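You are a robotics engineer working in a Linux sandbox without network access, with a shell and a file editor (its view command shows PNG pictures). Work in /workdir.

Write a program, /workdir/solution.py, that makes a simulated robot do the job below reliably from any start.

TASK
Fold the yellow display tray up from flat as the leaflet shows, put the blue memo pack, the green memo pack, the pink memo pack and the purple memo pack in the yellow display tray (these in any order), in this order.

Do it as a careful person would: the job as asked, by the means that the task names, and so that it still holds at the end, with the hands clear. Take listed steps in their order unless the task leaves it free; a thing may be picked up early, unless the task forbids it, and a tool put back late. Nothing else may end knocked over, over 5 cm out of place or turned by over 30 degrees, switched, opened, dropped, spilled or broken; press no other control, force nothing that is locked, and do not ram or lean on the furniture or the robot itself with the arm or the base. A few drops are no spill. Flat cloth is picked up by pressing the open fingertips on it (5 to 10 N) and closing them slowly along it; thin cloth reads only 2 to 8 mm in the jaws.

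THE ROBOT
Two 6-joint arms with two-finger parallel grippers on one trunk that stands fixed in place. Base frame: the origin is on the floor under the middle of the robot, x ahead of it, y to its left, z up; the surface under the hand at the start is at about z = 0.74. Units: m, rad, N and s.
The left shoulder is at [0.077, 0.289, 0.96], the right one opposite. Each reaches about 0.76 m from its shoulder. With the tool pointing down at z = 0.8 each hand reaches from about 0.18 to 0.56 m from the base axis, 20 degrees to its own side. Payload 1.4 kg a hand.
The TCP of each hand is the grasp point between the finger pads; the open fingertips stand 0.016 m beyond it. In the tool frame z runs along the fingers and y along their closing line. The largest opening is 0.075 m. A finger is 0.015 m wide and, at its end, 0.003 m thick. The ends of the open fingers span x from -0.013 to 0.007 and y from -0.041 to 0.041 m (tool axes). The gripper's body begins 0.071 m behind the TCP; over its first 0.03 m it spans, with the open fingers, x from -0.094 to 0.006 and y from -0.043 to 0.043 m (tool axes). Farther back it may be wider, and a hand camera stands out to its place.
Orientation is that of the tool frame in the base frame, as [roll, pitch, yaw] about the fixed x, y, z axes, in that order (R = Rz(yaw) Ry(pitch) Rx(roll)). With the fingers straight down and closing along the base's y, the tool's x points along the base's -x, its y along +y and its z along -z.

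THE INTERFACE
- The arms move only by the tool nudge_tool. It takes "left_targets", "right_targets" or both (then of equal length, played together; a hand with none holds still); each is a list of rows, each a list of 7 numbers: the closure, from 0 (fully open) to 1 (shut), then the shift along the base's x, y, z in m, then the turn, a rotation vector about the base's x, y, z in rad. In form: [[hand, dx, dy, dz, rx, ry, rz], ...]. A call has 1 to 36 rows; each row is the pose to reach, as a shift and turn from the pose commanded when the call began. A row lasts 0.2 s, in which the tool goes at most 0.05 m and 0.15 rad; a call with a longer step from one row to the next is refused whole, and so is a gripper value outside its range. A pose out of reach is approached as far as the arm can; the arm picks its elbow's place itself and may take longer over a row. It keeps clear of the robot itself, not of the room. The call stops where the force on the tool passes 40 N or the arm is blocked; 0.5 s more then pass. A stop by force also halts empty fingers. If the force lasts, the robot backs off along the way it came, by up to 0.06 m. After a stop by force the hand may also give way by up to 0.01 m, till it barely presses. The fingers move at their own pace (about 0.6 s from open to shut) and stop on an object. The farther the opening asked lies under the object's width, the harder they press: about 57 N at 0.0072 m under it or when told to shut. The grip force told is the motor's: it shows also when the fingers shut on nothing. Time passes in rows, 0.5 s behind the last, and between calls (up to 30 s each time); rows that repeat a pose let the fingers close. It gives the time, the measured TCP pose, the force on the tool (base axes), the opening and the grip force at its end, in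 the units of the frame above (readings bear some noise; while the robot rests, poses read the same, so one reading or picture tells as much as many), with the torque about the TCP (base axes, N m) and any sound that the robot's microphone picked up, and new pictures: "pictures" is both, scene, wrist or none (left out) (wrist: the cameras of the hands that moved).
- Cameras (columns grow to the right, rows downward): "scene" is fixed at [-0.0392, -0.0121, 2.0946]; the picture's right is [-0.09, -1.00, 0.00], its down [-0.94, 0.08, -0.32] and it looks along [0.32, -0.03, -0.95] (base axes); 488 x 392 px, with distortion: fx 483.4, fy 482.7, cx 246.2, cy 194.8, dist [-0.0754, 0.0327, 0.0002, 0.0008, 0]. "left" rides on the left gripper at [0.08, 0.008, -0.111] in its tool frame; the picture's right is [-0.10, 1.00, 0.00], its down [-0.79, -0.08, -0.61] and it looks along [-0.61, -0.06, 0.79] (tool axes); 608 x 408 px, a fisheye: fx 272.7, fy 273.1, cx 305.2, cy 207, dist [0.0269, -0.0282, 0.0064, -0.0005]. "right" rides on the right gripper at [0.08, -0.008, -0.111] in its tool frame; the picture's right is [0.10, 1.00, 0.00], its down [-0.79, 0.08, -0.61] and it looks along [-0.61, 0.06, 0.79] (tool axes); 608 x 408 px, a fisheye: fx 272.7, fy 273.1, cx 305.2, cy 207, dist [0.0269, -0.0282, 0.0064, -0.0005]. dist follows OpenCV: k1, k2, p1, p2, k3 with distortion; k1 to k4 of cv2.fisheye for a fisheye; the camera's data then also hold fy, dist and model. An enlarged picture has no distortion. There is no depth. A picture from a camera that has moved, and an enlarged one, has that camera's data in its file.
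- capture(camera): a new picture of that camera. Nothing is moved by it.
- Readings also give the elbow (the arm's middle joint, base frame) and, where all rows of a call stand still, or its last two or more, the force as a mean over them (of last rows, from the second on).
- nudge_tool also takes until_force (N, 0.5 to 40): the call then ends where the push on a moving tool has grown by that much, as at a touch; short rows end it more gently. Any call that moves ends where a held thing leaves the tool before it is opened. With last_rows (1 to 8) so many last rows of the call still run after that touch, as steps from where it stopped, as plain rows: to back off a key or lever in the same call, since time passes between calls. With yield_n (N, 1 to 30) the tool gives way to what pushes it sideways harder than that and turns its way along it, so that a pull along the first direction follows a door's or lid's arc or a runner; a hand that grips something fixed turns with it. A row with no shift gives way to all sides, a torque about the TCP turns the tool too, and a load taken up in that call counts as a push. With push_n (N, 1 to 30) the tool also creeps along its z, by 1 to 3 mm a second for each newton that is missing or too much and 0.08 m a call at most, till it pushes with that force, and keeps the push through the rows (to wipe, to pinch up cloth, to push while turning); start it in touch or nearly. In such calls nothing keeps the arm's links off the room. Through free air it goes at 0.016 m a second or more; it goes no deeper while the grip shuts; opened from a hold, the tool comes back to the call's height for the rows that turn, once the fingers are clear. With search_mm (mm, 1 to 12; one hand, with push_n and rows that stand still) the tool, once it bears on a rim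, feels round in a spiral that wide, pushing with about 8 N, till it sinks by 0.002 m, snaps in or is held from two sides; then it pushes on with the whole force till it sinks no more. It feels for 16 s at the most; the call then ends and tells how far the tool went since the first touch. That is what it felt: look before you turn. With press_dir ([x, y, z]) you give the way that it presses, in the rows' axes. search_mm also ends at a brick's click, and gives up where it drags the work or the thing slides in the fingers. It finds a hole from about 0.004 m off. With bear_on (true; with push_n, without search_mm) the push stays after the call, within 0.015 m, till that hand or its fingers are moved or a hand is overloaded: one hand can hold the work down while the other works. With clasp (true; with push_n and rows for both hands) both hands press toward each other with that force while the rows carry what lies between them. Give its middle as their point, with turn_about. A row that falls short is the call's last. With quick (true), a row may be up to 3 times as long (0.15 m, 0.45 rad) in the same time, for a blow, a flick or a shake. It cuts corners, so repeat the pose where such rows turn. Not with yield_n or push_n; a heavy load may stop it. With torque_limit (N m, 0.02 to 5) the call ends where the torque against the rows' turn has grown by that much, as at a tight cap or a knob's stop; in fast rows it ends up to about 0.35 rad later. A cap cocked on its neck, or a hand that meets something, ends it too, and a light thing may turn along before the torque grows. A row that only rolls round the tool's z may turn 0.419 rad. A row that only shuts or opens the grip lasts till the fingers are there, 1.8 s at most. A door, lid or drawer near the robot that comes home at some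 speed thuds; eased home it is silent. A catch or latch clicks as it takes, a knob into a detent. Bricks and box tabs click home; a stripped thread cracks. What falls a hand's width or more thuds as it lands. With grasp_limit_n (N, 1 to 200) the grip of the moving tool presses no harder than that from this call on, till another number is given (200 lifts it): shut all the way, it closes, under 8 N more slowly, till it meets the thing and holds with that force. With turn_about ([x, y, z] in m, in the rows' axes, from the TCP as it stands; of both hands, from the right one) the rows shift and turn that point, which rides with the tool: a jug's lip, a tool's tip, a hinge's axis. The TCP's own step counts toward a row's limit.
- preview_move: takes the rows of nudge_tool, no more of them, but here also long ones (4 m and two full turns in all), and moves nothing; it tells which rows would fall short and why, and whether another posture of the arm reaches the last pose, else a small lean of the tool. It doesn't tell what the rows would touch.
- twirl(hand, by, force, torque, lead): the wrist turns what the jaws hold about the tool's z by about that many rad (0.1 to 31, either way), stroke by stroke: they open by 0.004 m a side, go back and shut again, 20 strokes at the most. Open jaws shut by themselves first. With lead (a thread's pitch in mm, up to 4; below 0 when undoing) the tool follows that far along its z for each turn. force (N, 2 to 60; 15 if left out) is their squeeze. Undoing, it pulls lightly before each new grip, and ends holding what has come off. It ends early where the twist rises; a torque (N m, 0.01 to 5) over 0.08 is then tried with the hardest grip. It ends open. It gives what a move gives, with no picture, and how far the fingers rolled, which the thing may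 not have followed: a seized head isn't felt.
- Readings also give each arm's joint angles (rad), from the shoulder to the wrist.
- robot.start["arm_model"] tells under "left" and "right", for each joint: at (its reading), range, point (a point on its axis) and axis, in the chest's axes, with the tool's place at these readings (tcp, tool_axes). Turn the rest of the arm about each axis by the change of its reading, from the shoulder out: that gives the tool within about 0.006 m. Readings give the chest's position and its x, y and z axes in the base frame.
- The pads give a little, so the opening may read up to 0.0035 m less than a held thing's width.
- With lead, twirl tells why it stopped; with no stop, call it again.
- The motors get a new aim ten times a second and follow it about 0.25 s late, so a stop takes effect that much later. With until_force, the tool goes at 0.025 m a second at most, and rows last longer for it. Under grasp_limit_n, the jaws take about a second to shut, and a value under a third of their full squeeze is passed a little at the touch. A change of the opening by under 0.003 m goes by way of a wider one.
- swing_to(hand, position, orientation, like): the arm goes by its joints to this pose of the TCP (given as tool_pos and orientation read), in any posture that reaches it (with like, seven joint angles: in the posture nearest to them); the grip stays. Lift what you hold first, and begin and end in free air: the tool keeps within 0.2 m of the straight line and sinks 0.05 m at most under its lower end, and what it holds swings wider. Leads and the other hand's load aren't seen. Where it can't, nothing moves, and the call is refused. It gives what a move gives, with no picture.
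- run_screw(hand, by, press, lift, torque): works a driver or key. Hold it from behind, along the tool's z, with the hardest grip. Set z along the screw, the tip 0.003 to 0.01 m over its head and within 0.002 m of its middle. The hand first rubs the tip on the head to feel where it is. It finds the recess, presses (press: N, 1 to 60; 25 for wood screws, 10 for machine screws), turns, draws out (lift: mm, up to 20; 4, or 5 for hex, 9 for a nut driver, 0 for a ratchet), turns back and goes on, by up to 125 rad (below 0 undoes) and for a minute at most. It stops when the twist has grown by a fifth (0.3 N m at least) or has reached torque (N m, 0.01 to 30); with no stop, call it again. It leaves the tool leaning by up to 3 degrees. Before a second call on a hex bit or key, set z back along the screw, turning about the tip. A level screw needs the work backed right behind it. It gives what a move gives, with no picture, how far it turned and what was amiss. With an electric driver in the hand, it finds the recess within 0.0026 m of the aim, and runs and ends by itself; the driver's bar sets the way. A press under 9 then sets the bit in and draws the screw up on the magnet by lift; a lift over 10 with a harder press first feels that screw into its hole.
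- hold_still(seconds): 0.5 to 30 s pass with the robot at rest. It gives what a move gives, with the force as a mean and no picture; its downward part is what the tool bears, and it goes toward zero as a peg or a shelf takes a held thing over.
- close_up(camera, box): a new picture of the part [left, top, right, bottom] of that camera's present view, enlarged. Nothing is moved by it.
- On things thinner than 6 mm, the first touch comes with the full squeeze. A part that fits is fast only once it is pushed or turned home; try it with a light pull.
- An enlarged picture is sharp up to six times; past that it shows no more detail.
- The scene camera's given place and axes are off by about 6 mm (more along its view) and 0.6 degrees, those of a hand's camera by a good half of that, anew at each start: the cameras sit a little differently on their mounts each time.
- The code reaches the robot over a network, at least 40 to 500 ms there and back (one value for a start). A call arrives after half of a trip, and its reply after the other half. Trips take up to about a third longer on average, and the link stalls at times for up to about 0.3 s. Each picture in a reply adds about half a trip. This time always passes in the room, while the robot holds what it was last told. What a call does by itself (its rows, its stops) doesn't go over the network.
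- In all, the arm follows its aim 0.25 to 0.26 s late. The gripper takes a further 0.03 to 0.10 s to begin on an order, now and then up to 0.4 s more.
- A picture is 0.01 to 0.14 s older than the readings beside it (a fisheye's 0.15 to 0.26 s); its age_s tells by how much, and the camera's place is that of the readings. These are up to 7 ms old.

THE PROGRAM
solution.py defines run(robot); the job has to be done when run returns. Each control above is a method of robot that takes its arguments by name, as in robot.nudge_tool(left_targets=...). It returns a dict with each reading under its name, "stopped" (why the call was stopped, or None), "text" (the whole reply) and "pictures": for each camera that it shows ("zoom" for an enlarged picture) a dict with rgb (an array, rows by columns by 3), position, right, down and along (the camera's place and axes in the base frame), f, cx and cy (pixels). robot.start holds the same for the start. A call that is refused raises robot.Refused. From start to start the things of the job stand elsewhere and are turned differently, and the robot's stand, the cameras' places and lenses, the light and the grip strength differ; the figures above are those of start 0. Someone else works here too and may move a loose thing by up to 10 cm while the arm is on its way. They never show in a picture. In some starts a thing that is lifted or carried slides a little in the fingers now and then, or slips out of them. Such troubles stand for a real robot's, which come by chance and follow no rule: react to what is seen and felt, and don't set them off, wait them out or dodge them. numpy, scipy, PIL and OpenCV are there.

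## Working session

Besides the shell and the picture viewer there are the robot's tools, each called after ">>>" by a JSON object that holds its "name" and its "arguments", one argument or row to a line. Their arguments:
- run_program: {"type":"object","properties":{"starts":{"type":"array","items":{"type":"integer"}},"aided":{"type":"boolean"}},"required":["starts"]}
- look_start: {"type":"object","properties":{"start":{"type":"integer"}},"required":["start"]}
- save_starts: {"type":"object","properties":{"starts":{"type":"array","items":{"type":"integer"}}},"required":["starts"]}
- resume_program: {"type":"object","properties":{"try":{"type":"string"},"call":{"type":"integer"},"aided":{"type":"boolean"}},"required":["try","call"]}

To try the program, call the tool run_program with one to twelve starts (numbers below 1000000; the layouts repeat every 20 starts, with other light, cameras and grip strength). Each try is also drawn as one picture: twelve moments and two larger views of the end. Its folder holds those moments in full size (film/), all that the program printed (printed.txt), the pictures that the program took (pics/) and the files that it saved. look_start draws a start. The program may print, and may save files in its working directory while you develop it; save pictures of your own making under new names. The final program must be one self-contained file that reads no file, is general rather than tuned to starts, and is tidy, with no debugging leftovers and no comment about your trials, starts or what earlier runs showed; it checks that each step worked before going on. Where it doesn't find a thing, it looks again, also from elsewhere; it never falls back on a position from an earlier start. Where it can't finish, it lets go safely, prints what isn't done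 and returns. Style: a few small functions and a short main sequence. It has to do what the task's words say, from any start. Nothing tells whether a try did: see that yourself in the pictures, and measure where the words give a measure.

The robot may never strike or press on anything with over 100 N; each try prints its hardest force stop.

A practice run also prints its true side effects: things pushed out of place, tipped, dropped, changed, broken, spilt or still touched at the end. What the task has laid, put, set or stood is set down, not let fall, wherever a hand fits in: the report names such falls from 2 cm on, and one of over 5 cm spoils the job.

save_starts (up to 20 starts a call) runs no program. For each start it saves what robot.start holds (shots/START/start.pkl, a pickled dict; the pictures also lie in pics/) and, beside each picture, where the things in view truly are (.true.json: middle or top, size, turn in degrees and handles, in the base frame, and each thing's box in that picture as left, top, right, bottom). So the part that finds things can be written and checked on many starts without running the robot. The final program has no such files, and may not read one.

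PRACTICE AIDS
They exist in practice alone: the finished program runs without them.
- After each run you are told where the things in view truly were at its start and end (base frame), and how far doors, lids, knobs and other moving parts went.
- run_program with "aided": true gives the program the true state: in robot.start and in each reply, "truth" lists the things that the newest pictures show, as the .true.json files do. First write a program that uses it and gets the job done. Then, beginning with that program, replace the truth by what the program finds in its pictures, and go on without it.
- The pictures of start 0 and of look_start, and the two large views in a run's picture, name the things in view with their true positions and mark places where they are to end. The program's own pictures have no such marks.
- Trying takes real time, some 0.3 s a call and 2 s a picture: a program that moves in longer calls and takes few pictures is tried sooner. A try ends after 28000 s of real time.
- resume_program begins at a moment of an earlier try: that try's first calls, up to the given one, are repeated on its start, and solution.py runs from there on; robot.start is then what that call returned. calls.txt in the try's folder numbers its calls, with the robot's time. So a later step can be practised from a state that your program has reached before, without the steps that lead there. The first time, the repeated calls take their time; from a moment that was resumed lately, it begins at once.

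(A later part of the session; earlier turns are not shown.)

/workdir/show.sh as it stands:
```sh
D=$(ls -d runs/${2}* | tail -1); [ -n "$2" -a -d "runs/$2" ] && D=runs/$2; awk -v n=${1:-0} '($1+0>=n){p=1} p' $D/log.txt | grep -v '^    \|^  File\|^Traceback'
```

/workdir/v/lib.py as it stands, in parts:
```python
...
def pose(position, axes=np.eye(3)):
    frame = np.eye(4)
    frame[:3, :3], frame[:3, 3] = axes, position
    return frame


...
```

>>> {"name": "run_program", "arguments": {
  "starts": [2,4,13,14,15,16,17,19],
  "aided": true
}}

```text
start 2: the program ran to its end; ended at 857 s after 338 calls; force stops 1, the hardest at 40 N; side effects: none; picture: runs/057_start2/film.png
truly, at the start (base frame, m): yellow display tray middle [0.411, -0.002, 0.741], turned -99.0 degrees; blue memo pack middle [0.431, 0.383, 0.754], turned 82.0 degrees; yellow display tray inside top [0.415, -0.003, 0.743], turned -99.0 degrees; green memo pack middle [0.429, 0.301, 0.754], turned -98.0 degrees; pink memo pack middle [0.424, -0.312, 0.754], turned -162.0 degrees; purple memo pack middle [0.709, -0.197, 0.754], turned -114.0 degrees; yellow display tray right wall top middle [0.383, -0.169, 0.741], turned to 0.0 degrees (shut 90.0, open 0.0); yellow display tray right inner wall middle [0.379, -0.196, 0.741], turned to 0.0 degrees (shut 90.0, open 0.0); yellow display tray right outer wall middle [0.388, -0.142, 0.741], turned to 0.0 degrees (shut 90.0, open 0.0); yellow display tray left front ear middle [0.317, 0.176, 0.741], turned to 0.0 degrees (shut 90.0, open 0.0); yellow display tray right front ear middle [0.265, -0.14, 0.741], turned to 0.0 degrees (shut 90.0, open 0.0); yellow display tray front wall middle [0.289, 0.018, 0.741],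 turned to 0.0 degrees (shut 90.0, open 0.0); yellow display tray left outer wall middle [0.434, 0.139, 0.741], turned to 0.0 degrees (shut 90.0, open 0.0); yellow display tray left wall top middle [0.438, 0.166, 0.741], turned to 0.0 degrees (shut 90.0, open 0.0); yellow display tray left inner wall middle [0.443, 0.192, 0.741], turned to 0.0 degrees (shut 90.0, open 0.0); yellow display tray right back ear middle [0.505, -0.179, 0.741], turned to 0.0 degrees (shut 90.0, open 0.0)
truly, at the end (base frame, m): yellow display tray middle [0.361, 0.013, 0.741], turned -88.0 degrees; blue memo pack middle [0.401, 0.069, 0.757], turned 2.0 degrees; yellow display tray inside top [0.365, 0.013, 0.743], turned -88.0 degrees; green memo pack middle [0.322, 0.067, 0.757], turned -177.0 degrees; pink memo pack middle [0.403, -0.043, 0.757], turned 2.0 degrees; purple memo pack middle [0.321, -0.046, 0.757], turned 2.0 degrees; yellow display tray left wall top middle [0.357, 0.128, 0.789], turned to 94.6 degrees (shut 90.0, open 0.0); yellow display tray right wall top middle [0.365, -0.102, 0.789], turned to 93.6 degrees (shut 90.0, open 0.0); yellow display tray left back ear middle [0.412, 0.13, 0.766], turned to 89.7 degrees (shut 90.0, open 0.0); yellow display tray left outer wall middle [0.357, 0.132, 0.766], turned to 89.4 degrees (shut 90.0, open 0.0); yellow display tray right outer wall middle [0.365, -0.105, 0.766], turned to 89.4 degrees (shut 90.0, open 0.0); yellow display tray right back ear middle [0.42, -0.1, 0.766], turned to 89.7 degrees (shut 90.0, open 0.0); yellow display tray left inner wall middle [0.357, 0.125, 0.765], turned to 84.5 degrees (shut 90.0, open 0.0); yellow display tray right inner wall middle [0.365, -0.098, 0.765], turned to 85.6 degrees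 (shut 90.0, open 0.0); yellow display tray left front ear middle [0.301, 0.126, 0.767], turned to 89.7 degrees (shut 90.0, open 0.0); yellow display tray right front ear middle [0.309, -0.104, 0.767], turned to 89.7 degrees (shut 90.0, open 0.0)
truly, parts that move: yellow display tray right wall top turns from 90 (shut) to 0 (open) degrees: 0 at the start, -0.3 to 99.9 on the way, 93.6 at the end; yellow display tray right inner wall turns from 90 (shut) to 0 (open) degrees: 0 at the start, 0 to 109.6 on the way, 85.6 at the end; yellow display tray right outer wall turns from 90 (shut) to 0 (open) degrees: 0 at the start, -0.5 to 91.3 on the way, 89.4 at the end; yellow display tray left front ear turns from 90 (shut) to 0 (open) degrees: 0 at the start, -1.4 to 146.3 on the way, 89.7 at the end; yellow display tray right front ear turns from 90 (shut) to 0 (open) degrees: 0 at the start, -1.5 to 139.7 on the way, 89.7 at the end; yellow display tray front wall turns from 90 (shut) to 0 (open) degrees: 0 at the start, 0 to 135.1 on the way, 86.1 at the end; yellow display tray left outer wall turns from 90 (shut) to 0 (open) degrees: 0 at the start, 0 to 91.3 on the way, 89.4 at the end; yellow display tray left wall top turns from 90 (shut) to 0 (open) degrees: 0 at the start, -0.2 to 98.8 on the way, 94.6 at the end

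start 4: the program ran to its end; ended at 896 s after 399 calls; force stops 1, the hardest at 40 N; side effects: none; picture: runs/057_start4/film.png
truly, at the start (base frame, m): yellow display tray middle [0.376, -0.073, 0.741], turned -107.0 degrees; blue memo pack middle [0.28, 0.207, 0.754], turned -105.0 degrees; yellow display tray inside top [0.379, -0.074, 0.743], turned -107.0 degrees; green memo pack middle [0.465, 0.228, 0.754], turned -39.0 degrees; pink memo pack middle [0.328, -0.466, 0.754], turned -138.0 degrees; purple memo pack middle [0.49, -0.456, 0.754], turned 49.0 degrees; yellow display tray front wall middle [0.258, -0.036, 0.741], turned to 0.0 degrees (shut 90.0, open 0.0); yellow display tray left front ear middle [0.307, 0.116, 0.741], turned to 0.0 degrees (shut 90.0, open 0.0); yellow display tray right inner wall middle [0.317, -0.261, 0.741], turned to 0.0 degrees (shut 90.0, open 0.0); yellow display tray right wall top middle [0.325, -0.235, 0.741], turned to 0.0 degrees (shut 90.0, open 0.0); yellow display tray right outer wall middle [0.334, -0.209, 0.741], turned to 0.0 degrees (shut 90.0, open 0.0); yellow display tray left outer wall middle [0.418, 0.063, 0.741], turned to 0.0 degrees (shut 90.0, open 0.0); yellow display tray right back ear middle [0.445, -0.262, 0.741], turned to 0.0 degrees (shut 90.0, open 0.0); yellow display tray left wall top middle [0.426, 0.089, 0.741], turned to 0.0 degrees (shut 90.0, open 0.0); yellow display tray right front ear middle [0.212, -0.189, 0.741], turned to 0.0 degrees (shut 90.0, open 0.0); yellow display tray left inner wall middle [0.434, 0.115, 0.741], turned to 0.0 degrees (shut 90.0, open 0.0)
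truly, at the end (base frame, m): yellow display tray middle [0.371, 0.018, 0.741], turned -88.0 degrees; blue memo pack middle [0.411, 0.076, 0.757], turned -178.0 degrees; yellow display tray inside top [0.375, 0.018, 0.743], turned -88.0 degrees; green memo pack middle [0.327, 0.075, 0.757], turned -177.0 degrees; pink memo pack middle [0.413, -0.038, 0.757], turned 2.0 degrees; purple memo pack middle [0.331, -0.041, 0.757], turned -178.0 degrees; yellow display tray left wall top middle [0.367, 0.133, 0.789], turned to 94.7 degrees (shut 90.0, open 0.0); yellow display tray left back ear middle [0.421, 0.135, 0.766], turned to 89.7 degrees (shut 90.0, open 0.0); yellow display tray left outer wall middle [0.366, 0.136, 0.766], turned to 89.4 degrees (shut 90.0, open 0.0); yellow display tray right wall top middle [0.375, -0.097, 0.79], turned to 84.6 degrees (shut 90.0, open 0.0); yellow display tray left inner wall middle [0.367, 0.129, 0.765], turned to 84.5 degrees (shut 90.0, open 0.0); yellow display tray left front ear middle [0.311, 0.131, 0.767], turned to 89.7 degrees (shut 90.0, open 0.0); yellow display tray right outer wall middle [0.376, -0.101, 0.766], turned to 89.4 degrees (shut 90.0, open 0.0); yellow display tray right back ear middle [0.43, -0.095, 0.766], turned to 89.7 degrees (shut 90.0, open 0.0); yellow display tray right inner wall middle [0.375, -0.093, 0.767], turned to 94.5 degrees (shut 90.0, open 0.0); yellow display tray right front ear middle [0.32, -0.099, 0.767], turned to 89.7 degrees (shut 90.0, open 0.0)
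truly, parts that move: yellow display tray front wall turns from 90 (shut) to 0 (open) degrees: 0 at the start, 0 to 134.4 on the way, 86.1 at the end; yellow display tray left front ear turns from 90 (shut) to 0 (open) degrees: 0 at the start, -5.6 to 160 on the way, 89.7 at the end; yellow display tray right inner wall turns from 90 (shut) to 0 (open) degrees: 0 at the start, 0 to 110 on the way, 94.5 at the end; yellow display tray right wall top turns from 90 (shut) to 0 (open) degrees: 0 at the start, -0.2 to 99 on the way, 84.6 at the end; yellow display tray right outer wall turns from 90 (shut) to 0 (open) degrees: 0 at the start, -2.8 to 90.9 on the way, 89.4 at the end; yellow display tray left outer wall turns from 90 (shut) to 0 (open) degrees: 0 at the start, 0 to 91 on the way, 89.4 at the end; yellow display tray right back ear turns from 90 (shut) to 0 (open) degrees: 0 at the start, -2.3 to 160.9 on the way, 89.7 at the end; yellow display tray left wall top turns from 90 (shut) to 0 (open) degrees: 0 at the start, -0.2 to 99.8 on the way, 94.7 at the end

start 13: the program ran to its end; ended at 920 s after 410 calls; force stops 0; side effects: none; picture: runs/057_start13/film.png
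truly, at the start (base frame, m): yellow display tray middle [0.34, -0.095, 0.741], turned -93.0 degrees; blue memo pack middle [0.216, 0.253, 0.754], turned -63.0 degrees; yellow display tray inside top [0.344, -0.095, 0.743], turned -93.0 degrees; green memo pack middle [0.412, 0.216, 0.754], turned 27.0 degrees; pink memo pack middle [0.252, -0.363, 0.754], turned 63.0 degrees; purple memo pack middle [0.506, -0.39, 0.754], turned 173.0 degrees; yellow display tray left front ear middle [0.227, 0.071, 0.741], turned to 0.0 degrees (shut 90.0, open 0.0); yellow display tray left wall top middle [0.349, 0.075, 0.741], turned to 0.0 degrees (shut 90.0, open 0.0); yellow display tray left outer wall middle [0.348, 0.047, 0.741], turned to 0.0 degrees (shut 90.0, open 0.0); yellow display tray left inner wall middle [0.351, 0.101, 0.741], turned to 0.0 degrees (shut 90.0, open 0.0); yellow display tray right wall top middle [0.331, -0.265, 0.741], turned to 0.0 degrees (shut 90.0, open 0.0); yellow display tray right outer wall middle [0.333, -0.237, 0.741], turned to 0.0 degrees (shut 90.0, open 0.0); yellow display tray right inner wall middle [0.33, -0.292, 0.741], turned to 0.0 degrees (shut 90.0, open 0.0); yellow display tray right front ear middle [0.21, -0.248, 0.741], turned to 0.0 degrees (shut 90.0, open 0.0); yellow display tray front wall middle [0.217, -0.088, 0.741], turned to 0.0 degrees (shut 90.0, open 0.0); yellow display tray right back ear middle [0.453, -0.261, 0.741], turned to 0.0 degrees (shut 90.0, open 0.0)
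truly, at the end (base frame, m): yellow display tray middle [0.349, 0.004, 0.741], turned -89.0 degrees; blue memo pack middle [0.39, 0.059, 0.757], turned -179.0 degrees; yellow display tray inside top [0.353, 0.004, 0.743], turned -89.0 degrees; green memo pack middle [0.311, 0.06, 0.757], turned 1.0 degrees; pink memo pack middle [0.391, -0.049, 0.757], turned -179.0 degrees; purple memo pack middle [0.311, -0.05, 0.757], turned -179.0 degrees; yellow display tray left wall top middle [0.347, 0.119, 0.79], turned to 88.8 degrees (shut 90.0, open 0.0); yellow display tray right wall top middle [0.351, -0.111, 0.79], turned to 85.6 degrees (shut 90.0, open 0.0); yellow display tray left back ear middle [0.402, 0.12, 0.766], turned to 89.7 degrees (shut 90.0, open 0.0); yellow display tray left outer wall middle [0.347, 0.123, 0.766], turned to 89.4 degrees (shut 90.0, open 0.0); yellow display tray left inner wall middle [0.347, 0.116, 0.766], turned to 90.3 degrees (shut 90.0, open 0.0); yellow display tray right outer wall middle [0.351, -0.114, 0.766], turned to 89.4 degrees (shut 90.0, open 0.0); yellow display tray right back ear middle [0.406, -0.11, 0.766], turned to 89.7 degrees (shut 90.0, open 0.0); yellow display tray right inner wall middle [0.351, -0.107, 0.766], turned to 93.5 degrees (shut 90.0, open 0.0); yellow display tray left front ear middle [0.291, 0.118, 0.767], turned to 89.7 degrees (shut 90.0, open 0.0); yellow display tray right front ear middle [0.295, -0.112, 0.767], turned to 89.7 degrees (shut 90.0, open 0.0)
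truly, parts that move: yellow display tray left front ear turns from 90 (shut) to 0 (open) degrees: 0 at the start, -5.2 to 149.3 on the way, 89.7 at the end; yellow display tray left wall top turns from 90 (shut) to 0 (open) degrees: 0 at the start, 0 to 99.3 on the way, 88.8 at the end; yellow display tray left outer wall turns from 90 (shut) to 0 (open) degrees: 0 at the start, 0 to 91 on the way, 89.4 at the end; yellow display tray left inner wall turns from 90 (shut) to 0 (open) degrees: 0 at the start, 0 to 110.1 on the way, 90.3 at the end; yellow display tray right wall top turns from 90 (shut) to 0 (open) degrees: 0 at the start, -0.2 to 99 on the way, 85.6 at the end; yellow display tray right outer wall turns from 90 (shut) to 0 (open) degrees: 0 at the start, 0 to 91.1 on the way, 89.4 at the end; yellow display tray right inner wall turns from 90 (shut) to 0 (open) degrees: 0 at the start, 0 to 109.8 on the way, 93.5 at the end; yellow display tray right front ear turns from 90 (shut) to 0 (open) degrees: 0 at the start, -5.2 to 142.5 on the way, 89.7 at the end

start 14: the program ran to its end; ended at 789 s after 344 calls; force stops 0; side effects: none; picture: runs/057_start14/film.png
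truly, at the start (base frame, m): yellow display tray middle [0.366, -0.047, 0.741], turned -86.0 degrees; blue memo pack middle [0.229, 0.263, 0.754], turned 170.0 degrees; yellow display tray inside top [0.37, -0.046, 0.743], turned -86.0 degrees; green memo pack middle [0.359, 0.269, 0.754], turned -1.0 degrees; pink memo pack middle [0.38, -0.482, 0.754], turned -112.0 degrees; purple memo pack middle [0.214, -0.38, 0.754], turned 129.0 degrees; yellow display tray right wall top middle [0.377, -0.216, 0.741], turned to 0.0 degrees (shut 90.0, open 0.0); yellow display tray right inner wall middle [0.379, -0.243, 0.741], turned to 0.0 degrees (shut 90.0, open 0.0); yellow display tray right outer wall middle [0.375, -0.189, 0.741], turned to 0.0 degrees (shut 90.0, open 0.0); yellow display tray right front ear middle [0.255, -0.214, 0.741], turned to 0.0 degrees (shut 90.0, open 0.0); yellow display tray left front ear middle [0.233, 0.105, 0.741], turned to 0.0 degrees (shut 90.0, open 0.0); yellow display tray front wall middle [0.243, -0.055, 0.741], turned to 0.0 degrees (shut 90.0, open 0.0); yellow display tray left outer wall middle [0.356, 0.096, 0.741], turned to 0.0 degrees (shut 90.0, open 0.0); yellow display tray left wall top middle [0.354, 0.123, 0.741], turned to 0.0 degrees (shut 90.0, open 0.0); yellow display tray left inner wall middle [0.352, 0.15, 0.741], turned to 0.0 degrees (shut 90.0, open 0.0); yellow display tray right back ear middle [0.498, -0.198, 0.741], turned to 0.0 degrees (shut 90.0, open 0.0)
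truly, at the end (base frame, m): yellow display tray middle [0.347, 0.01, 0.741], turned -89.0 degrees; blue memo pack middle [0.388, 0.07, 0.757], turned 1.0 degrees; yellow display tray inside top [0.351, 0.01, 0.743], turned -89.0 degrees; green memo pack middle [0.307, 0.063, 0.757], turned -178.0 degrees; pink memo pack middle [0.388, -0.045, 0.757], turned 1.0 degrees; purple memo pack middle [0.31, -0.047, 0.757], turned -179.0 degrees; yellow display tray left wall top middle [0.345, 0.125, 0.789], turned to 94.7 degrees (shut 90.0, open 0.0); yellow display tray right wall top middle [0.35, -0.105, 0.789], turned to 91.4 degrees (shut 90.0, open 0.0); yellow display tray left outer wall middle [0.345, 0.128, 0.766], turned to 89.4 degrees (shut 90.0, open 0.0); yellow display tray left back ear middle [0.399, 0.126, 0.765], turned to 89.7 degrees (shut 90.0, open 0.0); yellow display tray left inner wall middle [0.345, 0.121, 0.765], turned to 84.4 degrees (shut 90.0, open 0.0); yellow display tray right outer wall middle [0.35, -0.109, 0.766], turned to 89.4 degrees (shut 90.0, open 0.0); yellow display tray right back ear middle [0.404, -0.104, 0.765], turned to 89.7 degrees (shut 90.0, open 0.0); yellow display tray right inner wall middle [0.35, -0.102, 0.766], turned to 87.7 degrees (shut 90.0, open 0.0); yellow display tray left front ear middle [0.289, 0.124, 0.767], turned to 89.7 degrees (shut 90.0, open 0.0); yellow display tray right front ear middle [0.294, -0.107, 0.767], turned to 89.7 degrees (shut 90.0, open 0.0)
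truly, parts that move: yellow display tray right wall top turns from 90 (shut) to 0 (open) degrees: 0 at the start, -0.2 to 99.1 on the way, 91.4 at the end; yellow display tray right inner wall turns from 90 (shut) to 0 (open) degrees: 0 at the start, 0 to 110 on the way, 87.7 at the end; yellow display tray right outer wall turns from 90 (shut) to 0 (open) degrees: 0 at the start, 0 to 91.5 on the way, 89.4 at the end; yellow display tray right front ear turns from 90 (shut) to 0 (open) degrees: 0 at the start, -7.5 to 142.3 on the way, 89.7 at the end; yellow display tray left front ear turns from 90 (shut) to 0 (open) degrees: 0 at the start, -7.5 to 145.3 on the way, 89.7 at the end; yellow display tray front wall turns from 90 (shut) to 0 (open) degrees: 0 at the start, 0 to 134.2 on the way, 86.1 at the end; yellow display tray left outer wall turns from 90 (shut) to 0 (open) degrees: 0 at the start, 0 to 91.1 on the way, 89.4 at the end; yellow display tray left wall top turns from 90 (shut) to 0 (open) degrees: 0 at the start, -0.2 to 98.7 on the way, 94.7 at the end

start 15: the program ran to its end; ended at 835 s after 324 calls; force stops 1, the hardest at 40 N; side effects: none; picture: runs/057_start15/film.png
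truly, at the start (base frame, m): yellow display tray middle [0.367, 0.12, 0.741], turned -106.0 degrees; blue memo pack middle [0.305, 0.437, 0.754], turned 66.0 degrees; yellow display tray inside top [0.37, 0.118, 0.743], turned -106.0 degrees; green memo pack middle [0.454, 0.394, 0.754], turned 63.0 degrees; pink memo pack middle [0.251, -0.261, 0.754], turned 97.0 degrees; purple memo pack middle [0.524, -0.211, 0.754], turned 27.0 degrees; yellow display tray left outer wall middle [0.407, 0.256, 0.741], turned to 0.0 degrees (shut 90.0, open 0.0); yellow display tray left front ear middle [0.295, 0.307, 0.741], turned to 0.0 degrees (shut 90.0, open 0.0); yellow display tray left wall top middle [0.414, 0.283, 0.741], turned to 0.0 degrees (shut 90.0, open 0.0); yellow display tray front wall middle [0.248, 0.154, 0.741], turned to 0.0 degrees (shut 90.0, open 0.0); yellow display tray left inner wall middle [0.422, 0.308, 0.741], turned to 0.0 degrees (shut 90.0, open 0.0); yellow display tray right wall top middle [0.319, -0.043, 0.741], turned to 0.0 degrees (shut 90.0, open 0.0); yellow display tray right inner wall middle [0.311, -0.069, 0.741], turned to 0.0 degrees (shut 90.0, open 0.0); yellow display tray right outer wall middle [0.327, -0.017, 0.741], turned to 0.0 degrees (shut 90.0, open 0.0); yellow display tray right front ear middle [0.205, 0.0, 0.741], turned to 0.0 degrees (shut 90.0, open 0.0); yellow display tray left back ear middle [0.528, 0.239, 0.741], turned to 0.0 degrees (shut 90.0, open 0.0)
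truly, at the end (base frame, m): yellow display tray middle [0.358, 0.011, 0.741], turned -90.0 degrees; blue memo pack middle [0.399, 0.066, 0.757], turned 0.0 degrees; yellow display tray inside top [0.362, 0.011, 0.743], turned -90.0 degrees; green memo pack middle [0.317, 0.068, 0.757], turned 1.0 degrees; pink memo pack middle [0.395, -0.043, 0.757], turned 180.0 degrees; purple memo pack middle [0.315, -0.046, 0.757], turned 179.0 degrees; yellow display tray left wall top middle [0.358, 0.126, 0.789], turned to 92.1 degrees (shut 90.0, open 0.0); yellow display tray right wall top middle [0.358, -0.104, 0.789], turned to 94.8 degrees (shut 90.0, open 0.0); yellow display tray left outer wall middle [0.358, 0.13, 0.766], turned to 89.4 degrees (shut 90.0, open 0.0); yellow display tray left back ear middle [0.412, 0.126, 0.766], turned to 89.7 degrees (shut 90.0, open 0.0); yellow display tray left inner wall middle [0.358, 0.123, 0.766], turned to 87.1 degrees (shut 90.0, open 0.0); yellow display tray right back ear middle [0.412, -0.104, 0.766], turned to 89.7 degrees (shut 90.0, open 0.0); yellow display tray right outer wall middle [0.358, -0.107, 0.766], turned to 89.4 degrees (shut 90.0, open 0.0); yellow display tray left front ear middle [0.302, 0.126, 0.767], turned to 89.7 degrees (shut 90.0, open 0.0); yellow display tray right inner wall middle [0.358, -0.1, 0.765], turned to 84.3 degrees (shut 90.0, open 0.0); yellow display tray right front ear middle [0.302, -0.104, 0.767], turned to 89.7 degrees (shut 90.0, open 0.0)
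truly, parts that move: yellow display tray left outer wall turns from 90 (shut) to 0 (open) degrees: 0 at the start, 0 to 91 on the way, 89.4 at the end; yellow display tray left front ear turns from 90 (shut) to 0 (open) degrees: 0 at the start, -1.8 to 139.9 on the way, 89.7 at the end; yellow display tray left wall top turns from 90 (shut) to 0 (open) degrees: 0 at the start, -0.4 to 99.7 on the way, 92.1 at the end; yellow display tray front wall turns from 90 (shut) to 0 (open) degrees: 0 at the start, 0 to 135.4 on the way, 86.1 at the end; yellow display tray left inner wall turns from 90 (shut) to 0 (open) degrees: 0 at the start, 0 to 110.4 on the way, 87.1 at the end; yellow display tray right wall top turns from 90 (shut) to 0 (open) degrees: 0 at the start, -0.3 to 99.5 on the way, 94.8 at the end; yellow display tray right inner wall turns from 90 (shut) to 0 (open) degrees: 0 at the start, 0 to 109.6 on the way, 84.3 at the end; yellow display tray right outer wall turns from 90 (shut) to 0 (open) degrees: 0 at the start, 0 to 91.7 on the way, 89.4 at the end

start 16: the program ran to its end; ended at 791 s after 339 calls; force stops 0; side effects: none; picture: runs/057_start16/film.png
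truly, at the start (base frame, m): yellow display tray middle [0.447, 0.046, 0.741], turned -110.0 degrees; blue memo pack middle [0.389, 0.402, 0.754], turned 148.0 degrees; yellow display tray inside top [0.451, 0.045, 0.743], turned -110.0 degrees; green memo pack middle [0.572, 0.364, 0.754], turned 176.0 degrees; pink memo pack middle [0.42, -0.288, 0.754], turned 175.0 degrees; purple memo pack middle [0.597, -0.352, 0.754], turned 61.0 degrees; yellow display tray left front ear middle [0.387, 0.238, 0.741], turned to 0.0 degrees (shut 90.0, open 0.0); yellow display tray front wall middle [0.331, 0.088, 0.741], turned to 0.0 degrees (shut 90.0, open 0.0); yellow display tray right front ear middle [0.278, -0.063, 0.741], turned to 0.0 degrees (shut 90.0, open 0.0); yellow display tray right inner wall middle [0.38, -0.139, 0.741], turned to 0.0 degrees (shut 90.0, open 0.0); yellow display tray right wall top middle [0.389, -0.113, 0.741], turned to 0.0 degrees (shut 90.0, open 0.0); yellow display tray right outer wall middle [0.398, -0.088, 0.741], turned to 0.0 degrees (shut 90.0, open 0.0); yellow display tray left outer wall middle [0.495, 0.181, 0.741], turned to 0.0 degrees (shut 90.0, open 0.0); yellow display tray left wall top middle [0.505, 0.206, 0.741], turned to 0.0 degrees (shut 90.0, open 0.0); yellow display tray left inner wall middle [0.514, 0.232, 0.741], turned to 0.0 degrees (shut 90.0, open 0.0); yellow display tray right back ear middle [0.507, -0.145, 0.741], turned to 0.0 degrees (shut 90.0, open 0.0)
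truly, at the end (base frame, m): yellow display tray middle [0.363, 0.003, 0.741], turned -92.0 degrees; blue memo pack middle [0.408, 0.06, 0.757], turned -2.0 degrees; yellow display tray inside top [0.367, 0.003, 0.743], turned -92.0 degrees; green memo pack middle [0.331, 0.06, 0.757], turned -2.0 degrees; pink memo pack middle [0.402, -0.052, 0.757], turned 177.0 degrees; purple memo pack middle [0.32, -0.053, 0.757], turned 178.0 degrees; yellow display tray left wall top middle [0.367, 0.118, 0.789], turned to 94.7 degrees (shut 90.0, open 0.0); yellow display tray right wall top middle [0.36, -0.112, 0.79], turned to 90.4 degrees (shut 90.0, open 0.0); yellow display tray left outer wall middle [0.367, 0.121, 0.766], turned to 89.4 degrees (shut 90.0, open 0.0); yellow display tray left back ear middle [0.422, 0.116, 0.765], turned to 89.7 degrees (shut 90.0, open 0.0); yellow display tray left inner wall middle [0.367, 0.114, 0.765], turned to 84.5 degrees (shut 90.0, open 0.0); yellow display tray left front ear middle [0.311, 0.12, 0.767], turned to 89.7 degrees (shut 90.0, open 0.0); yellow display tray right back ear middle [0.414, -0.114, 0.765], turned to 89.7 degrees (shut 90.0, open 0.0); yellow display tray right outer wall middle [0.36, -0.116, 0.766], turned to 89.4 degrees (shut 90.0, open 0.0); yellow display tray right inner wall middle [0.36, -0.109, 0.766], turned to 88.7 degrees (shut 90.0, open 0.0); yellow display tray right front ear middle [0.304, -0.111, 0.767], turned to 89.7 degrees (shut 90.0, open 0.0)
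truly, parts that move: yellow display tray left front ear turns from 90 (shut) to 0 (open) degrees: 0 at the start, -9.6 to 142.6 on the way, 89.7 at the end; yellow display tray front wall turns from 90 (shut) to 0 (open) degrees: 0 at the start, 0 to 134.9 on the way, 86 at the end; yellow display tray right front ear turns from 90 (shut) to 0 (open) degrees: 0 at the start, -9.6 to 144.3 on the way, 89.7 at the end; yellow display tray right inner wall turns from 90 (shut) to 0 (open) degrees: 0 at the start, 0 to 109.8 on the way, 88.7 at the end; yellow display tray right wall top turns from 90 (shut) to 0 (open) degrees: 0 at the start, -0.2 to 98.7 on the way, 90.4 at the end; yellow display tray right outer wall turns from 90 (shut) to 0 (open) degrees: 0 at the start, 0 to 91.3 on the way, 89.4 at the end; yellow display tray left outer wall turns from 90 (shut) to 0 (open) degrees: 0 at the start, 0 to 90.9 on the way, 89.4 at the end; yellow display tray left wall top turns from 90 (shut) to 0 (open) degrees: 0 at the start, -0.3 to 99.5 on the way, 94.7 at the end

start 17: the program ran to its end; ended at 934 s after 355 calls; force stops 0; side effects: none; picture: runs/057_start17/film.png
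truly, at the start (base frame, m): yellow display tray middle [0.307, -0.121, 0.741], turned -109.0 degrees; blue memo pack middle [0.265, 0.215, 0.754], turned 46.0 degrees; yellow display tray inside top [0.311, -0.123, 0.743], turned -109.0 degrees; green memo pack middle [0.364, 0.192, 0.754], turned 175.0 degrees; pink memo pack middle [0.236, -0.524, 0.754], turned 124.0 degrees; purple memo pack middle [0.466, -0.488, 0.754], turned -78.0 degrees; yellow display tray front wall middle [0.191, -0.081, 0.741], turned to 0.0 degrees (shut 90.0, open 0.0); yellow display tray left outer wall middle [0.354, 0.013, 0.741], turned to 0.0 degrees (shut 90.0, open 0.0); yellow display tray left front ear middle [0.244, 0.07, 0.741], turned to 0.0 degrees (shut 90.0, open 0.0); yellow display tray left wall top middle [0.363, 0.039, 0.741], turned to 0.0 degrees (shut 90.0, open 0.0); yellow display tray left inner wall middle [0.371, 0.065, 0.741], turned to 0.0 degrees (shut 90.0, open 0.0); yellow display tray back wall middle [0.423, -0.161, 0.741], turned to 0.0 degrees (shut 90.0, open 0.0); yellow display tray left back ear middle [0.474, -0.01, 0.741], turned to 0.0 degrees (shut 90.0, open 0.0); yellow display tray right outer wall middle [0.26, -0.256, 0.741], turned to 0.0 degrees (shut 90.0, open 0.0); yellow display tray right front ear middle [0.14, -0.232, 0.741], turned to 0.0 degrees (shut 90.0, open 0.0); yellow display tray right wall top middle [0.252, -0.282, 0.741], turned to 0.0 degrees (shut 90.0, open 0.0)
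truly, at the end (base frame, m): yellow display tray middle [0.347, 0.005, 0.741], turned -90.0 degrees; blue memo pack middle [0.388, 0.057, 0.757], turned 0.0 degrees; yellow display tray inside top [0.351, 0.005, 0.743], turned -90.0 degrees; green memo pack middle [0.309, 0.057, 0.757], turned -1.0 degrees; pink memo pack middle [0.311, -0.043, 0.757], turned -179.0 degrees; purple memo pack middle [0.392, -0.049, 0.757], turned 0.0 degrees; yellow display tray left wall top middle [0.347, 0.121, 0.789], turned to 90.7 degrees (shut 90.0, open 0.0); yellow display tray left back ear middle [0.402, 0.12, 0.766], turned to 89.7 degrees (shut 90.0, open 0.0); yellow display tray left outer wall middle [0.347, 0.124, 0.766], turned to 89.4 degrees (shut 90.0, open 0.0); yellow display tray right wall top middle [0.347, -0.11, 0.79], turned to 89.8 degrees (shut 90.0, open 0.0); yellow display tray left inner wall middle [0.347, 0.117, 0.766], turned to 88.4 degrees (shut 90.0, open 0.0); yellow display tray right back ear middle [0.402, -0.11, 0.766], turned to 89.7 degrees (shut 90.0, open 0.0); yellow display tray left front ear middle [0.292, 0.121, 0.767], turned to 89.7 degrees (shut 90.0, open 0.0); yellow display tray right outer wall middle [0.347, -0.113, 0.766], turned to 89.4 degrees (shut 90.0, open 0.0); yellow display tray right inner wall middle [0.347, -0.106, 0.766], turned to 89.3 degrees (shut 90.0, open 0.0); yellow display tray right front ear middle [0.291, -0.11, 0.767], turned to 89.7 degrees (shut 90.0, open 0.0)
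truly, parts that move: yellow display tray front wall turns from 90 (shut) to 0 (open) degrees: 0 at the start, 0 to 134.2 on the way, 86.1 at the end; yellow display tray left outer wall turns from 90 (shut) to 0 (open) degrees: 0 at the start, 0 to 91.2 on the way, 89.4 at the end; yellow display tray left front ear turns from 90 (shut) to 0 (open) degrees: 0 at the start, -9.5 to 148.1 on the way, 89.7 at the end; yellow display tray left wall top turns from 90 (shut) to 0 (open) degrees: 0 at the start, -0.1 to 98.7 on the way, 90.7 at the end; yellow display tray left inner wall turns from 90 (shut) to 0 (open) degrees: 0 at the start, 0 to 110.4 on the way, 88.4 at the end; yellow display tray back wall turns from 90 (shut) to 0 (open) degrees: 0 at the start, 0 to 94 on the way, 87.7 at the end; yellow display tray left back ear turns from 90 (shut) to 0 (open) degrees: 0 at the start, -0.2 to 146 on the way, 89.7 at the end; yellow display tray right outer wall turns from 90 (shut) to 0 (open) degrees: 0 at the start, 0 to 90.8 on the way, 89.4 at the end

start 19: the program ran to its end; ended at 732 s after 323 calls; force stops 0; side effects: none; picture: runs/057_start19/film.png
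truly, at the start (base frame, m): yellow display tray middle [0.382, -0.085, 0.741], turned -86.0 degrees; blue memo pack middle [0.282, 0.224, 0.754], turned 19.0 degrees; yellow display tray inside top [0.386, -0.085, 0.743], turned -86.0 degrees; green memo pack middle [0.382, 0.372, 0.754], turned 137.0 degrees; pink memo pack middle [0.294, -0.392, 0.754], turned -37.0 degrees; purple memo pack middle [0.451, -0.398, 0.754], turned 109.0 degrees; yellow display tray left front ear middle [0.249, 0.066, 0.741], turned to 0.0 degrees (shut 90.0, open 0.0); yellow display tray left outer wall middle [0.372, 0.057, 0.741], turned to 0.0 degrees (shut 90.0, open 0.0); yellow display tray left wall top middle [0.37, 0.084, 0.741], turned to 0.0 degrees (shut 90.0, open 0.0); yellow display tray left inner wall middle [0.368, 0.111, 0.741], turned to 0.0 degrees (shut 90.0, open 0.0); yellow display tray front wall middle [0.259, -0.094, 0.741], turned to 0.0 degrees (shut 90.0, open 0.0); yellow display tray right front ear middle [0.272, -0.253, 0.741], turned to 0.0 degrees (shut 90.0, open 0.0); yellow display tray right outer wall middle [0.392, -0.227, 0.741], turned to 0.0 degrees (shut 90.0, open 0.0); yellow display tray right wall top middle [0.394, -0.255, 0.741], turned to 0.0 degrees (shut 90.0, open 0.0); yellow display tray right inner wall middle [0.396, -0.282, 0.741], turned to 0.0 degrees (shut 90.0, open 0.0); yellow display tray left back ear middle [0.492, 0.083, 0.741], turned to 0.0 degrees (shut 90.0, open 0.0)
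truly, at the end (base frame, m): yellow display tray middle [0.36, 0.013, 0.741], turned -88.0 degrees; blue memo pack middle [0.399, 0.07, 0.757], turned 2.0 degrees; yellow display tray inside top [0.364, 0.014, 0.743], turned -88.0 degrees; green memo pack middle [0.316, 0.066, 0.757], turned 2.0 degrees; pink memo pack middle [0.324, -0.041, 0.757], turned 3.0 degrees; purple memo pack middle [0.403, -0.041, 0.757], turned -178.0 degrees; yellow display tray left wall top middle [0.355, 0.128, 0.789], turned to 94.7 degrees (shut 90.0, open 0.0); yellow display tray right wall top middle [0.365, -0.102, 0.789], turned to 94.9 degrees (shut 90.0, open 0.0); yellow display tray left back ear middle [0.41, 0.131, 0.766], turned to 89.7 degrees (shut 90.0, open 0.0); yellow display tray left outer wall middle [0.355, 0.132, 0.766], turned to 89.4 degrees (shut 90.0, open 0.0); yellow display tray left inner wall middle [0.355, 0.125, 0.765], turned to 84.5 degrees (shut 90.0, open 0.0); yellow display tray right outer wall middle [0.365, -0.105, 0.766], turned to 89.4 degrees (shut 90.0, open 0.0); yellow display tray right back ear middle [0.42, -0.099, 0.766], turned to 89.7 degrees (shut 90.0, open 0.0); yellow display tray left front ear middle [0.3, 0.126, 0.767], turned to 89.7 degrees (shut 90.0, open 0.0); yellow display tray right inner wall middle [0.365, -0.098, 0.765], turned to 84.3 degrees (shut 90.0, open 0.0); yellow display tray right front ear middle [0.309, -0.104, 0.767], turned to 89.7 degrees (shut 90.0, open 0.0)
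truly, parts that move: yellow display tray left front ear turns from 90 (shut) to 0 (open) degrees: 0 at the start, -6.1 to 149.3 on the way, 89.7 at the end; yellow display tray left outer wall turns from 90 (shut) to 0 (open) degrees: 0 at the start, 0 to 90.8 on the way, 89.4 at the end; yellow display tray left wall top turns from 90 (shut) to 0 (open) degrees: 0 at the start, -0.1 to 98.9 on the way, 94.7 at the end; yellow display tray left inner wall turns from 90 (shut) to 0 (open) degrees: 0 at the start, 0 to 109.3 on the way, 84.5 at the end; yellow display tray front wall turns from 90 (shut) to 0 (open) degrees: 0 at the start, 0 to 133.4 on the way, 86.1 at the end; yellow display tray right front ear turns from 90 (shut) to 0 (open) degrees: 0 at the start, -6.1 to 142.4 on the way, 89.7 at the end; yellow display tray right outer wall turns from 90 (shut) to 0 (open) degrees: 0 at the start, -1.1 to 91.4 on the way, 89.4 at the end; yellow display tray right wall top turns from 90 (shut) to 0 (open) degrees: 0 at the start, -0.3 to 99.3 on the way, 94.9 at the end
```

```bash
cd /workdir && cat > sum.sh <<'E'
# sum.sh N : stage summary of the last N runs
for D in $(ls -d runs/* | tail -${1:-1}); do echo -n "== ${D#runs/}: "; grep '^##\|!!\|Error\|GAP' $D/log.txt | grep -v 'GAP BODY bend\| done ' | sed "s/ nudge_tool//; s/; the commanded pose.*//; s/ (the readings.*//; s/^ *//; s/## //; s/ () went//; s/ (\(.*\),) went/\1/; s/heard: //; s/stopped in row /r/; s/ hand): the force on the tool passed its limit at/)/; s/ hand): the held thing left the tool/) left/; s/TROUBLE [a-z_]* Trouble/T/; s/\['click, click'\]/cc/; s/_[a-z]*//; s/!! //" | cut -c1-150 | tr '\n' ';'; echo; done
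E
sh sum.sh 8
```

```text
== 057_start13: room 14;room 30;walls 48;64 ['r11 (right) left;T('the ear slipped');74 ["right hand out of reach, approached as far as the arm can: row 12 (row 12: the arm would meet the robot's body; short by 0.017 m and 0.0 rad)"];T('a pose was out of reach');83 ["right hand out of reach, approached as far as the arm can: row 12 (row 12: the arm would meet the robot's body; short by 0.019 m and 0.0 rad)"];T('a pose was out of reach');walls 139;ears-1 159;ears1 179;flap1 195;flap-1 211;231 cc;end1 232;248 ['r6 (right) left;254 cc;end-1 254;273 ['r8 (left) left;T('the pack slipped out');packs 298;packs 321;packs 337;packs 360;packs 376;packs 399;
== 057_start14: room 14;room 31;walls 49;walls 108;ears-1 128;ears1 148;flap1 164;flap-1 180;196 ['r5 (left) left;199 cc;end1 202;222 cc;end-1 223;packs 247;packs 271;packs 294;packs 310;packs 333;
== 057_start15: room 14;room 31;walls 49;87 ['r6 (right) 40 N;walls 107;ears-1 127;ears1 147;flap1 163;flap-1 179;199 cc;end1 200;220 cc;end-1 221;packs 244;packs 267;packs 290;packs 313;
== 057_start16: room 14;walls 32;walls 89;ears-1 109;ears1 129;flap1 145;flap-1 161;179 cc;end1 182;200 cc;end-1 203;packs 226;packs 249;packs 265;packs 289;packs 305;packs 328;
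== 057_start17: room 14;room 30;walls 48;walls 104;ears-1 124;ears1 144;flap1 160;flap-1 176;flap-1 192;211 cc;end1 213;231 cc;end-1 234;packs 257;packs 280;packs 303;packs 321;packs 344;
== 057_start19: room 15;walls 33;walls 89;ears-1 109;ears1 129;flap1 145;flap-1 161;179 cc;end1 182;198 ['r6 (right) left;201 cc;end-1 204;packs 227;packs 250;packs 273;packs 289;packs 312;
== 057_start2: room 14;room 30;walls 48;62 ['r6 (right) 40 N;walls 104;ears-1 124;ears1 144;flap1 160;flap-1 176;196 cc;end1 197;215 cc;end-1 218;packs 241;packs 264;packs 287;packs 304;packs 327;
== 057_start4: room 14;room 30;room 46;walls 64;T('the ear is not between the fingers');T('the ear is not between the fingers');133 ['r5 (left) 40 N;T('the ear is not between the fingers');T('the ear is not between the fingers');walls 181;ears-1 201;ears1 221;flap1 237;flap-1 253;269 ['r6 (left) left;272 cc;end1 275;293 cc;end-1 296;packs 319;packs 342;packs 365;packs 388;
```

```bash
cd /workdir && cp -r src old/src057; f(){ sed 's/ (the readings.*//; s/; the comm.*//; s/nudge_tool//; s/ off \[.*//' | cut -c1-140; }; sh show.sh 55 057_start13 | grep "lift_wall\|bend_wall\|!!\|##" | head -30 | f; echo; sh show.sh 96 057_start4 | grep "lift_wall\|fit.* r \|##" | head -42 | f
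```

```text
57 lift_wall:610 R[-125 -184 36] e[-0 1 1] F[1 -1 1] w57.9 T[354 -15 0] 
59 lift_wall:612 R[-125 -185 13] e[0 -0 1] F[0 0 2] w57.9 T[354 -15 0] 
61 lift_wall:614 R[-124 -186 3] e[0 -1 3] F[-2 0 15] w57.6 T[354 -15 0] 
62 lift_wall:615 R[-124 -185 1] e[-2 0 1] F[-3 0 6] w37.2 T[353 -16 0] 
63 lift_wall:616 R[-123 -185 1] e[-1 -0 1] F[-6 0 8] w37.2 T[353 -16 0] 
  !! 64  ['stopped in row 11 (right hand): the held thing left the tool
65 lift_wall:617 R[-114 -185 18] e[0 1 0] F[-4 -1 2] w0.0 T[350 -17 -2] 
## TROUBLE walls_up Trouble('the ear slipped')
  !! 74  ["right hand out of reach, approached as far as the arm can: row 12 (row 12: the arm would meet the robot's body; short by 0.017 m 
74 lift_wall:610 R[-129 -186 53] e[-4 -1 18] F[-0 -1 2] w58.3 T[350 -13 -2] 
## TROUBLE walls_up Trouble('a pose was out of reach')
  !! 83  ["right hand out of reach, approached as far as the arm can: row 12 (row 12: the arm would meet the robot's body; short by 0.019 m 
83 lift_wall:610 R[-129 -183 50] e[-3 2 15] F[1 -1 2] w57.9 T[350 -10 -2] 
## TROUBLE walls_up Trouble('a pose was out of reach')
92 lift_wall:610 R[-127 -181 31] e[-2 4 -4] F[-0 -0 2] w57.9 T[351 -8 -2] 
94 lift_wall:612 R[-125 -183 10] e[-0 2 -2] F[1 0 2] w57.9 T[351 -8 -2] 
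96 lift_wall:614 R[-125 -184 3] e[-0 1 3] F[-2 1 17] w57.6 T[351 -8 -2] 
97 lift_wall:615 R[-121 -185 0] e[1 0 0] F[-4 -0 8] w37.2 T[351 -8 -2] 
98 lift_wall:616 R[-121 -185 0] e[1 0 0] F[2 3 7] w37.2 T[351 -8 -2] 
99 lift_wall:617 R[-116 -186 20] e[-1 -1 2] F[-4 -1 4] w37.2 T[351 -8 -2] fw=50 rfe=-2
100 lift_wall:619 R[-120 -186 26] e[-4 -1 7] F[4 0 2] w49.9 T[351 -8 -2] fw=21
101 lift_wall:620 R[-106 -184 51] e[1 1 -5] F[4 1 -2] w50.2 T[351 -8 -2] fw=21
102 bend_wall:650 R[-117 -35 41] e[2 5 -0] F[1 -1 3] w75.0 T[351 -8 -2] fw=21
104 bend_wall:653 R[-104 -35 7] e[2 5 1] F[-6 -3 3] w75.0 T[351 -8 -2] fw=22
114 bend_wall:656 R[-50 -34 32] e[-11 6 -4] F[2 3 -1] w75.0 T[351 -9 -2] fw=111 rfe=-5 lfe=-5
115 bend_wall:658 R[-76 -40 99] e[1 1 -2] F[0 -0 -3] w75.0 T[351 -9 -2] fw=80 rfe=-5 lfe=-5
116 lift_wall:610 R[125 -188 33] e[-0 -3 -2] F[0 1 2] w58.1 T[351 -9 -2] fw=80 rfe=-5 lfe=-5
118 lift_wall:612 R[127 -185 12] e[2 -0 0] F[-6 -2 2] w58.1 T[351 -9 -2] fw=80 rfe=-5 lfe=-5
120 lift_wall:614 R[126 -185 -1] e[1 -0 -1] F[2 1 9] w58.1 T[351 -9 -2] fw=80 rfe=-5 lfe=-5
121 lift_wall:615 R[123 -185 -0] e[1 -0 -0] F[6 2 4] w37.0 T[352 -9 -1] fw=80 rfe=-5 lfe=-5

97 lift_wall:610 R[127 -187 33] e[2 -2 -2] F[-1 1 2] w57.7 T[383 -11 0] fw=80 rfe=-6 lfe=-6
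   fit [98] r 191 187 d [-11.5 -8.5 6.5] [363 -15 -2] fw=81 rfe=-6 lfe=-12 lO=2
99 lift_wall:612 R[127 -184 12] e[2 1 0] F[-5 -1 1] w57.7 T[383 -11 0] fw=80 rfe=-6 lfe=-6
   fit [100] r 184 182 d [1.6 -4.3 0.6] [362 -13 -2] fw=81 rfe=-6 lfe=-9 lO=2
101 lift_wall:614 R[125 -186 2] e[0 -1 2] F[-2 -2 9] w57.7 T[383 -11 0] fw=80 rfe=-6 lfe=-6
102 lift_wall:615 R[122 -185 4] e[-0 -0 4] F[3 1 5] w34.2 T[383 -11 0] fw=80 rfe=-6 lfe=-6
103 lift_wall:616 R[119 -186 2] e[-3 -1 2] F[-2 -0 10] w0.3 T[383 -11 0] fw=80 rfe=-6 lfe=-6
## TROUBLE walls_up Trouble('the ear is not between the fingers')
112 lift_wall:610 R[126 -184 33] e[0 1 -2] F[0 0 2] w58.5 T[384 -10 0] fw=80 rfe=-6 lfe=-6
   fit [113] r 199 194 d [5.8 -2.7 3.6] [365 -11 -3] fw=79 rfe=-6 lfe=-6 lO=2
114 lift_wall:612 R[127 -184 13] e[2 1 1] F[-0 -1 2] w58.5 T[384 -10 0] fw=80 rfe=-6 lfe=-6
   fit [115] r 185 182 d [1.2 -2 0.4] [365 -9 -2] fw=80 rfe=-6 lfe=-6 lO=2
116 lift_wall:614 R[126 -186 3] e[1 -1 3] F[4 2 11] w58.5 T[384 -10 0] fw=80 rfe=-6 lfe=-6
117 lift_wall:615 R[122 -185 5] e[-0 -0 5] F[4 -0 6] w34.7 T[384 -10 0] fw=80 rfe=-6 lfe=-6
118 lift_wall:616 R[119 -184 2] e[-3 1 2] F[-2 -1 10] w0.0 T[385 -10 0] fw=80 rfe=-6 lfe=-6
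## TROUBLE walls_up Trouble('the ear is not between the fingers')
127 lift_wall:610 R[126 -184 33] e[1 1 -2] F[1 -0 2] w57.7 T[384 -10 0] fw=80 rfe=-6 lfe=-6
   fit [128] r 196 193 d [5.8 -2.1 3.5] [367 -12 -2] fw=79 rfe=-6 lfe=-6 lO=2
129 lift_wall:612 R[127 -186 14] e[2 -1 2] F[-0 -0 1] w57.7 T[384 -10 0] fw=80 rfe=-6 lfe=-6
   fit [130] r 181 177 d [1.9 -2.2 0.4] [366 -10 -2] fw=79 rfe=-6 lfe=-6 lO=2
131 lift_wall:614 R[126 -183 3] e[1 2 3] F[-0 -1 9] w57.4 T[384 -10 0] fw=80 rfe=-6 lfe=-6
132 lift_wall:615 R[122 -185 5] e[-0 -0 5] F[4 1 5] w34.7 T[385 -10 0] fw=80 rfe=-6 lfe=-6
134 lift_wall:616 R[120 -186 3] e[-2 -1 3] F[-8 -2 10] w0.0 T[385 -10 0] fw=80 rfe=-6 lfe=-6
## TROUBLE walls_up Trouble('the ear is not between the fingers')
143 lift_wall:610 R[124 -184 30] e[-1 1 -5] F[1 1 1] w58.0 T[385 -9 0] fw=80 rfe=-6 lfe=-6
   fit [144] r 195 191 d [4.5 -1.1 4 ] [368 -12 -2] fw=79 rfe=-6 lfe=-6 lO=2
145 lift_wall:612 R[127 -186 11] e[1 -1 -1] F[1 -1 2] w58.0 T[385 -9 0] fw=80 rfe=-6 lfe=-6
   fit [146] r 180 176 d [1.8 -2.4 -0.4] [367 -10 -2] fw=80 rfe=-6 lfe=-5 lO=2
147 lift_wall:614 R[124 -187 2] e[-1 -2 2] F[-1 -2 10] w58.0 T[385 -9 0] fw=80 rfe=-6 lfe=-6
148 lift_wall:615 R[122 -188 4] e[-0 -2 4] F[3 2 6] w33.9 T[386 -9 0] fw=80 rfe=-6 lfe=-6
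149 lift_wall:616 R[118 -189 2] e[-4 -3 2] F[-2 -1 10] w0.0 T[386 -9 0] fw=80 rfe=-6 lfe=-6
## TROUBLE walls_up Trouble('the ear is not between the fingers')
158 lift_wall:610 R[124 -185 31] e[-1 0 -4] F[-1 1 2] w58.0 T[386 -8 0] fw=80 rfe=-6 lfe=-6
   fit [159] r 195 193 d [4.9 -1.4 3.5] [368 -11 -2] fw=79 rfe=-6 lfe=-6 lO=2
160 lift_wall:612 R[128 -186 12] e[3 -1 -0] F[-0 -0 1] w58.0 T[386 -8 0] fw=80 rfe=-6 lfe=-6
   fit [161] r 181 178 d [1.7 -2.3 0.2] [367 -9 -2] fw=80 rfe=-6 lfe=-5 lO=2
162 lift_wall:614 R[129 -182 1] e[3 3 1] F[2 -1 10] w58.0 T[386 -8 0] fw=80 rfe=-6 lfe=-6
163 lift_wall:615 R[122 -184 3] e[0 1 3] F[4 1 6] w37.0 T[385 -8 0] fw=80 rfe=-6 lfe=-6
164 lift_wall:616 R[122 -186 0] e[-0 -1 0] F[-1 0 10] w37.0 T[385 -8 0] fw=80 rfe=-6 lfe=-6
165 lift_wall:617 R[113 -186 21] e[1 -0 0] F[-2 1 6] w37.0 T[385 -8 0] fw=80 rfe=-6 lfe=-6 bw=59 rbe=-2
166 lift_wall:619 R[116 -187 28] e[4 -2 7] F[-1 0 0] w49.8 T[385 -8 0] z2 t1 fw=80 rfe=-6 lfe=-6 rO=-3 bw=35 rbe=-2
167 lift_wall:620 R[111 -179 58] e[4 5 2] F[-4 -1 -1] w50.1 T[386 -8 0] fw=80 rfe=-6 lfe=-6 bw=27
```

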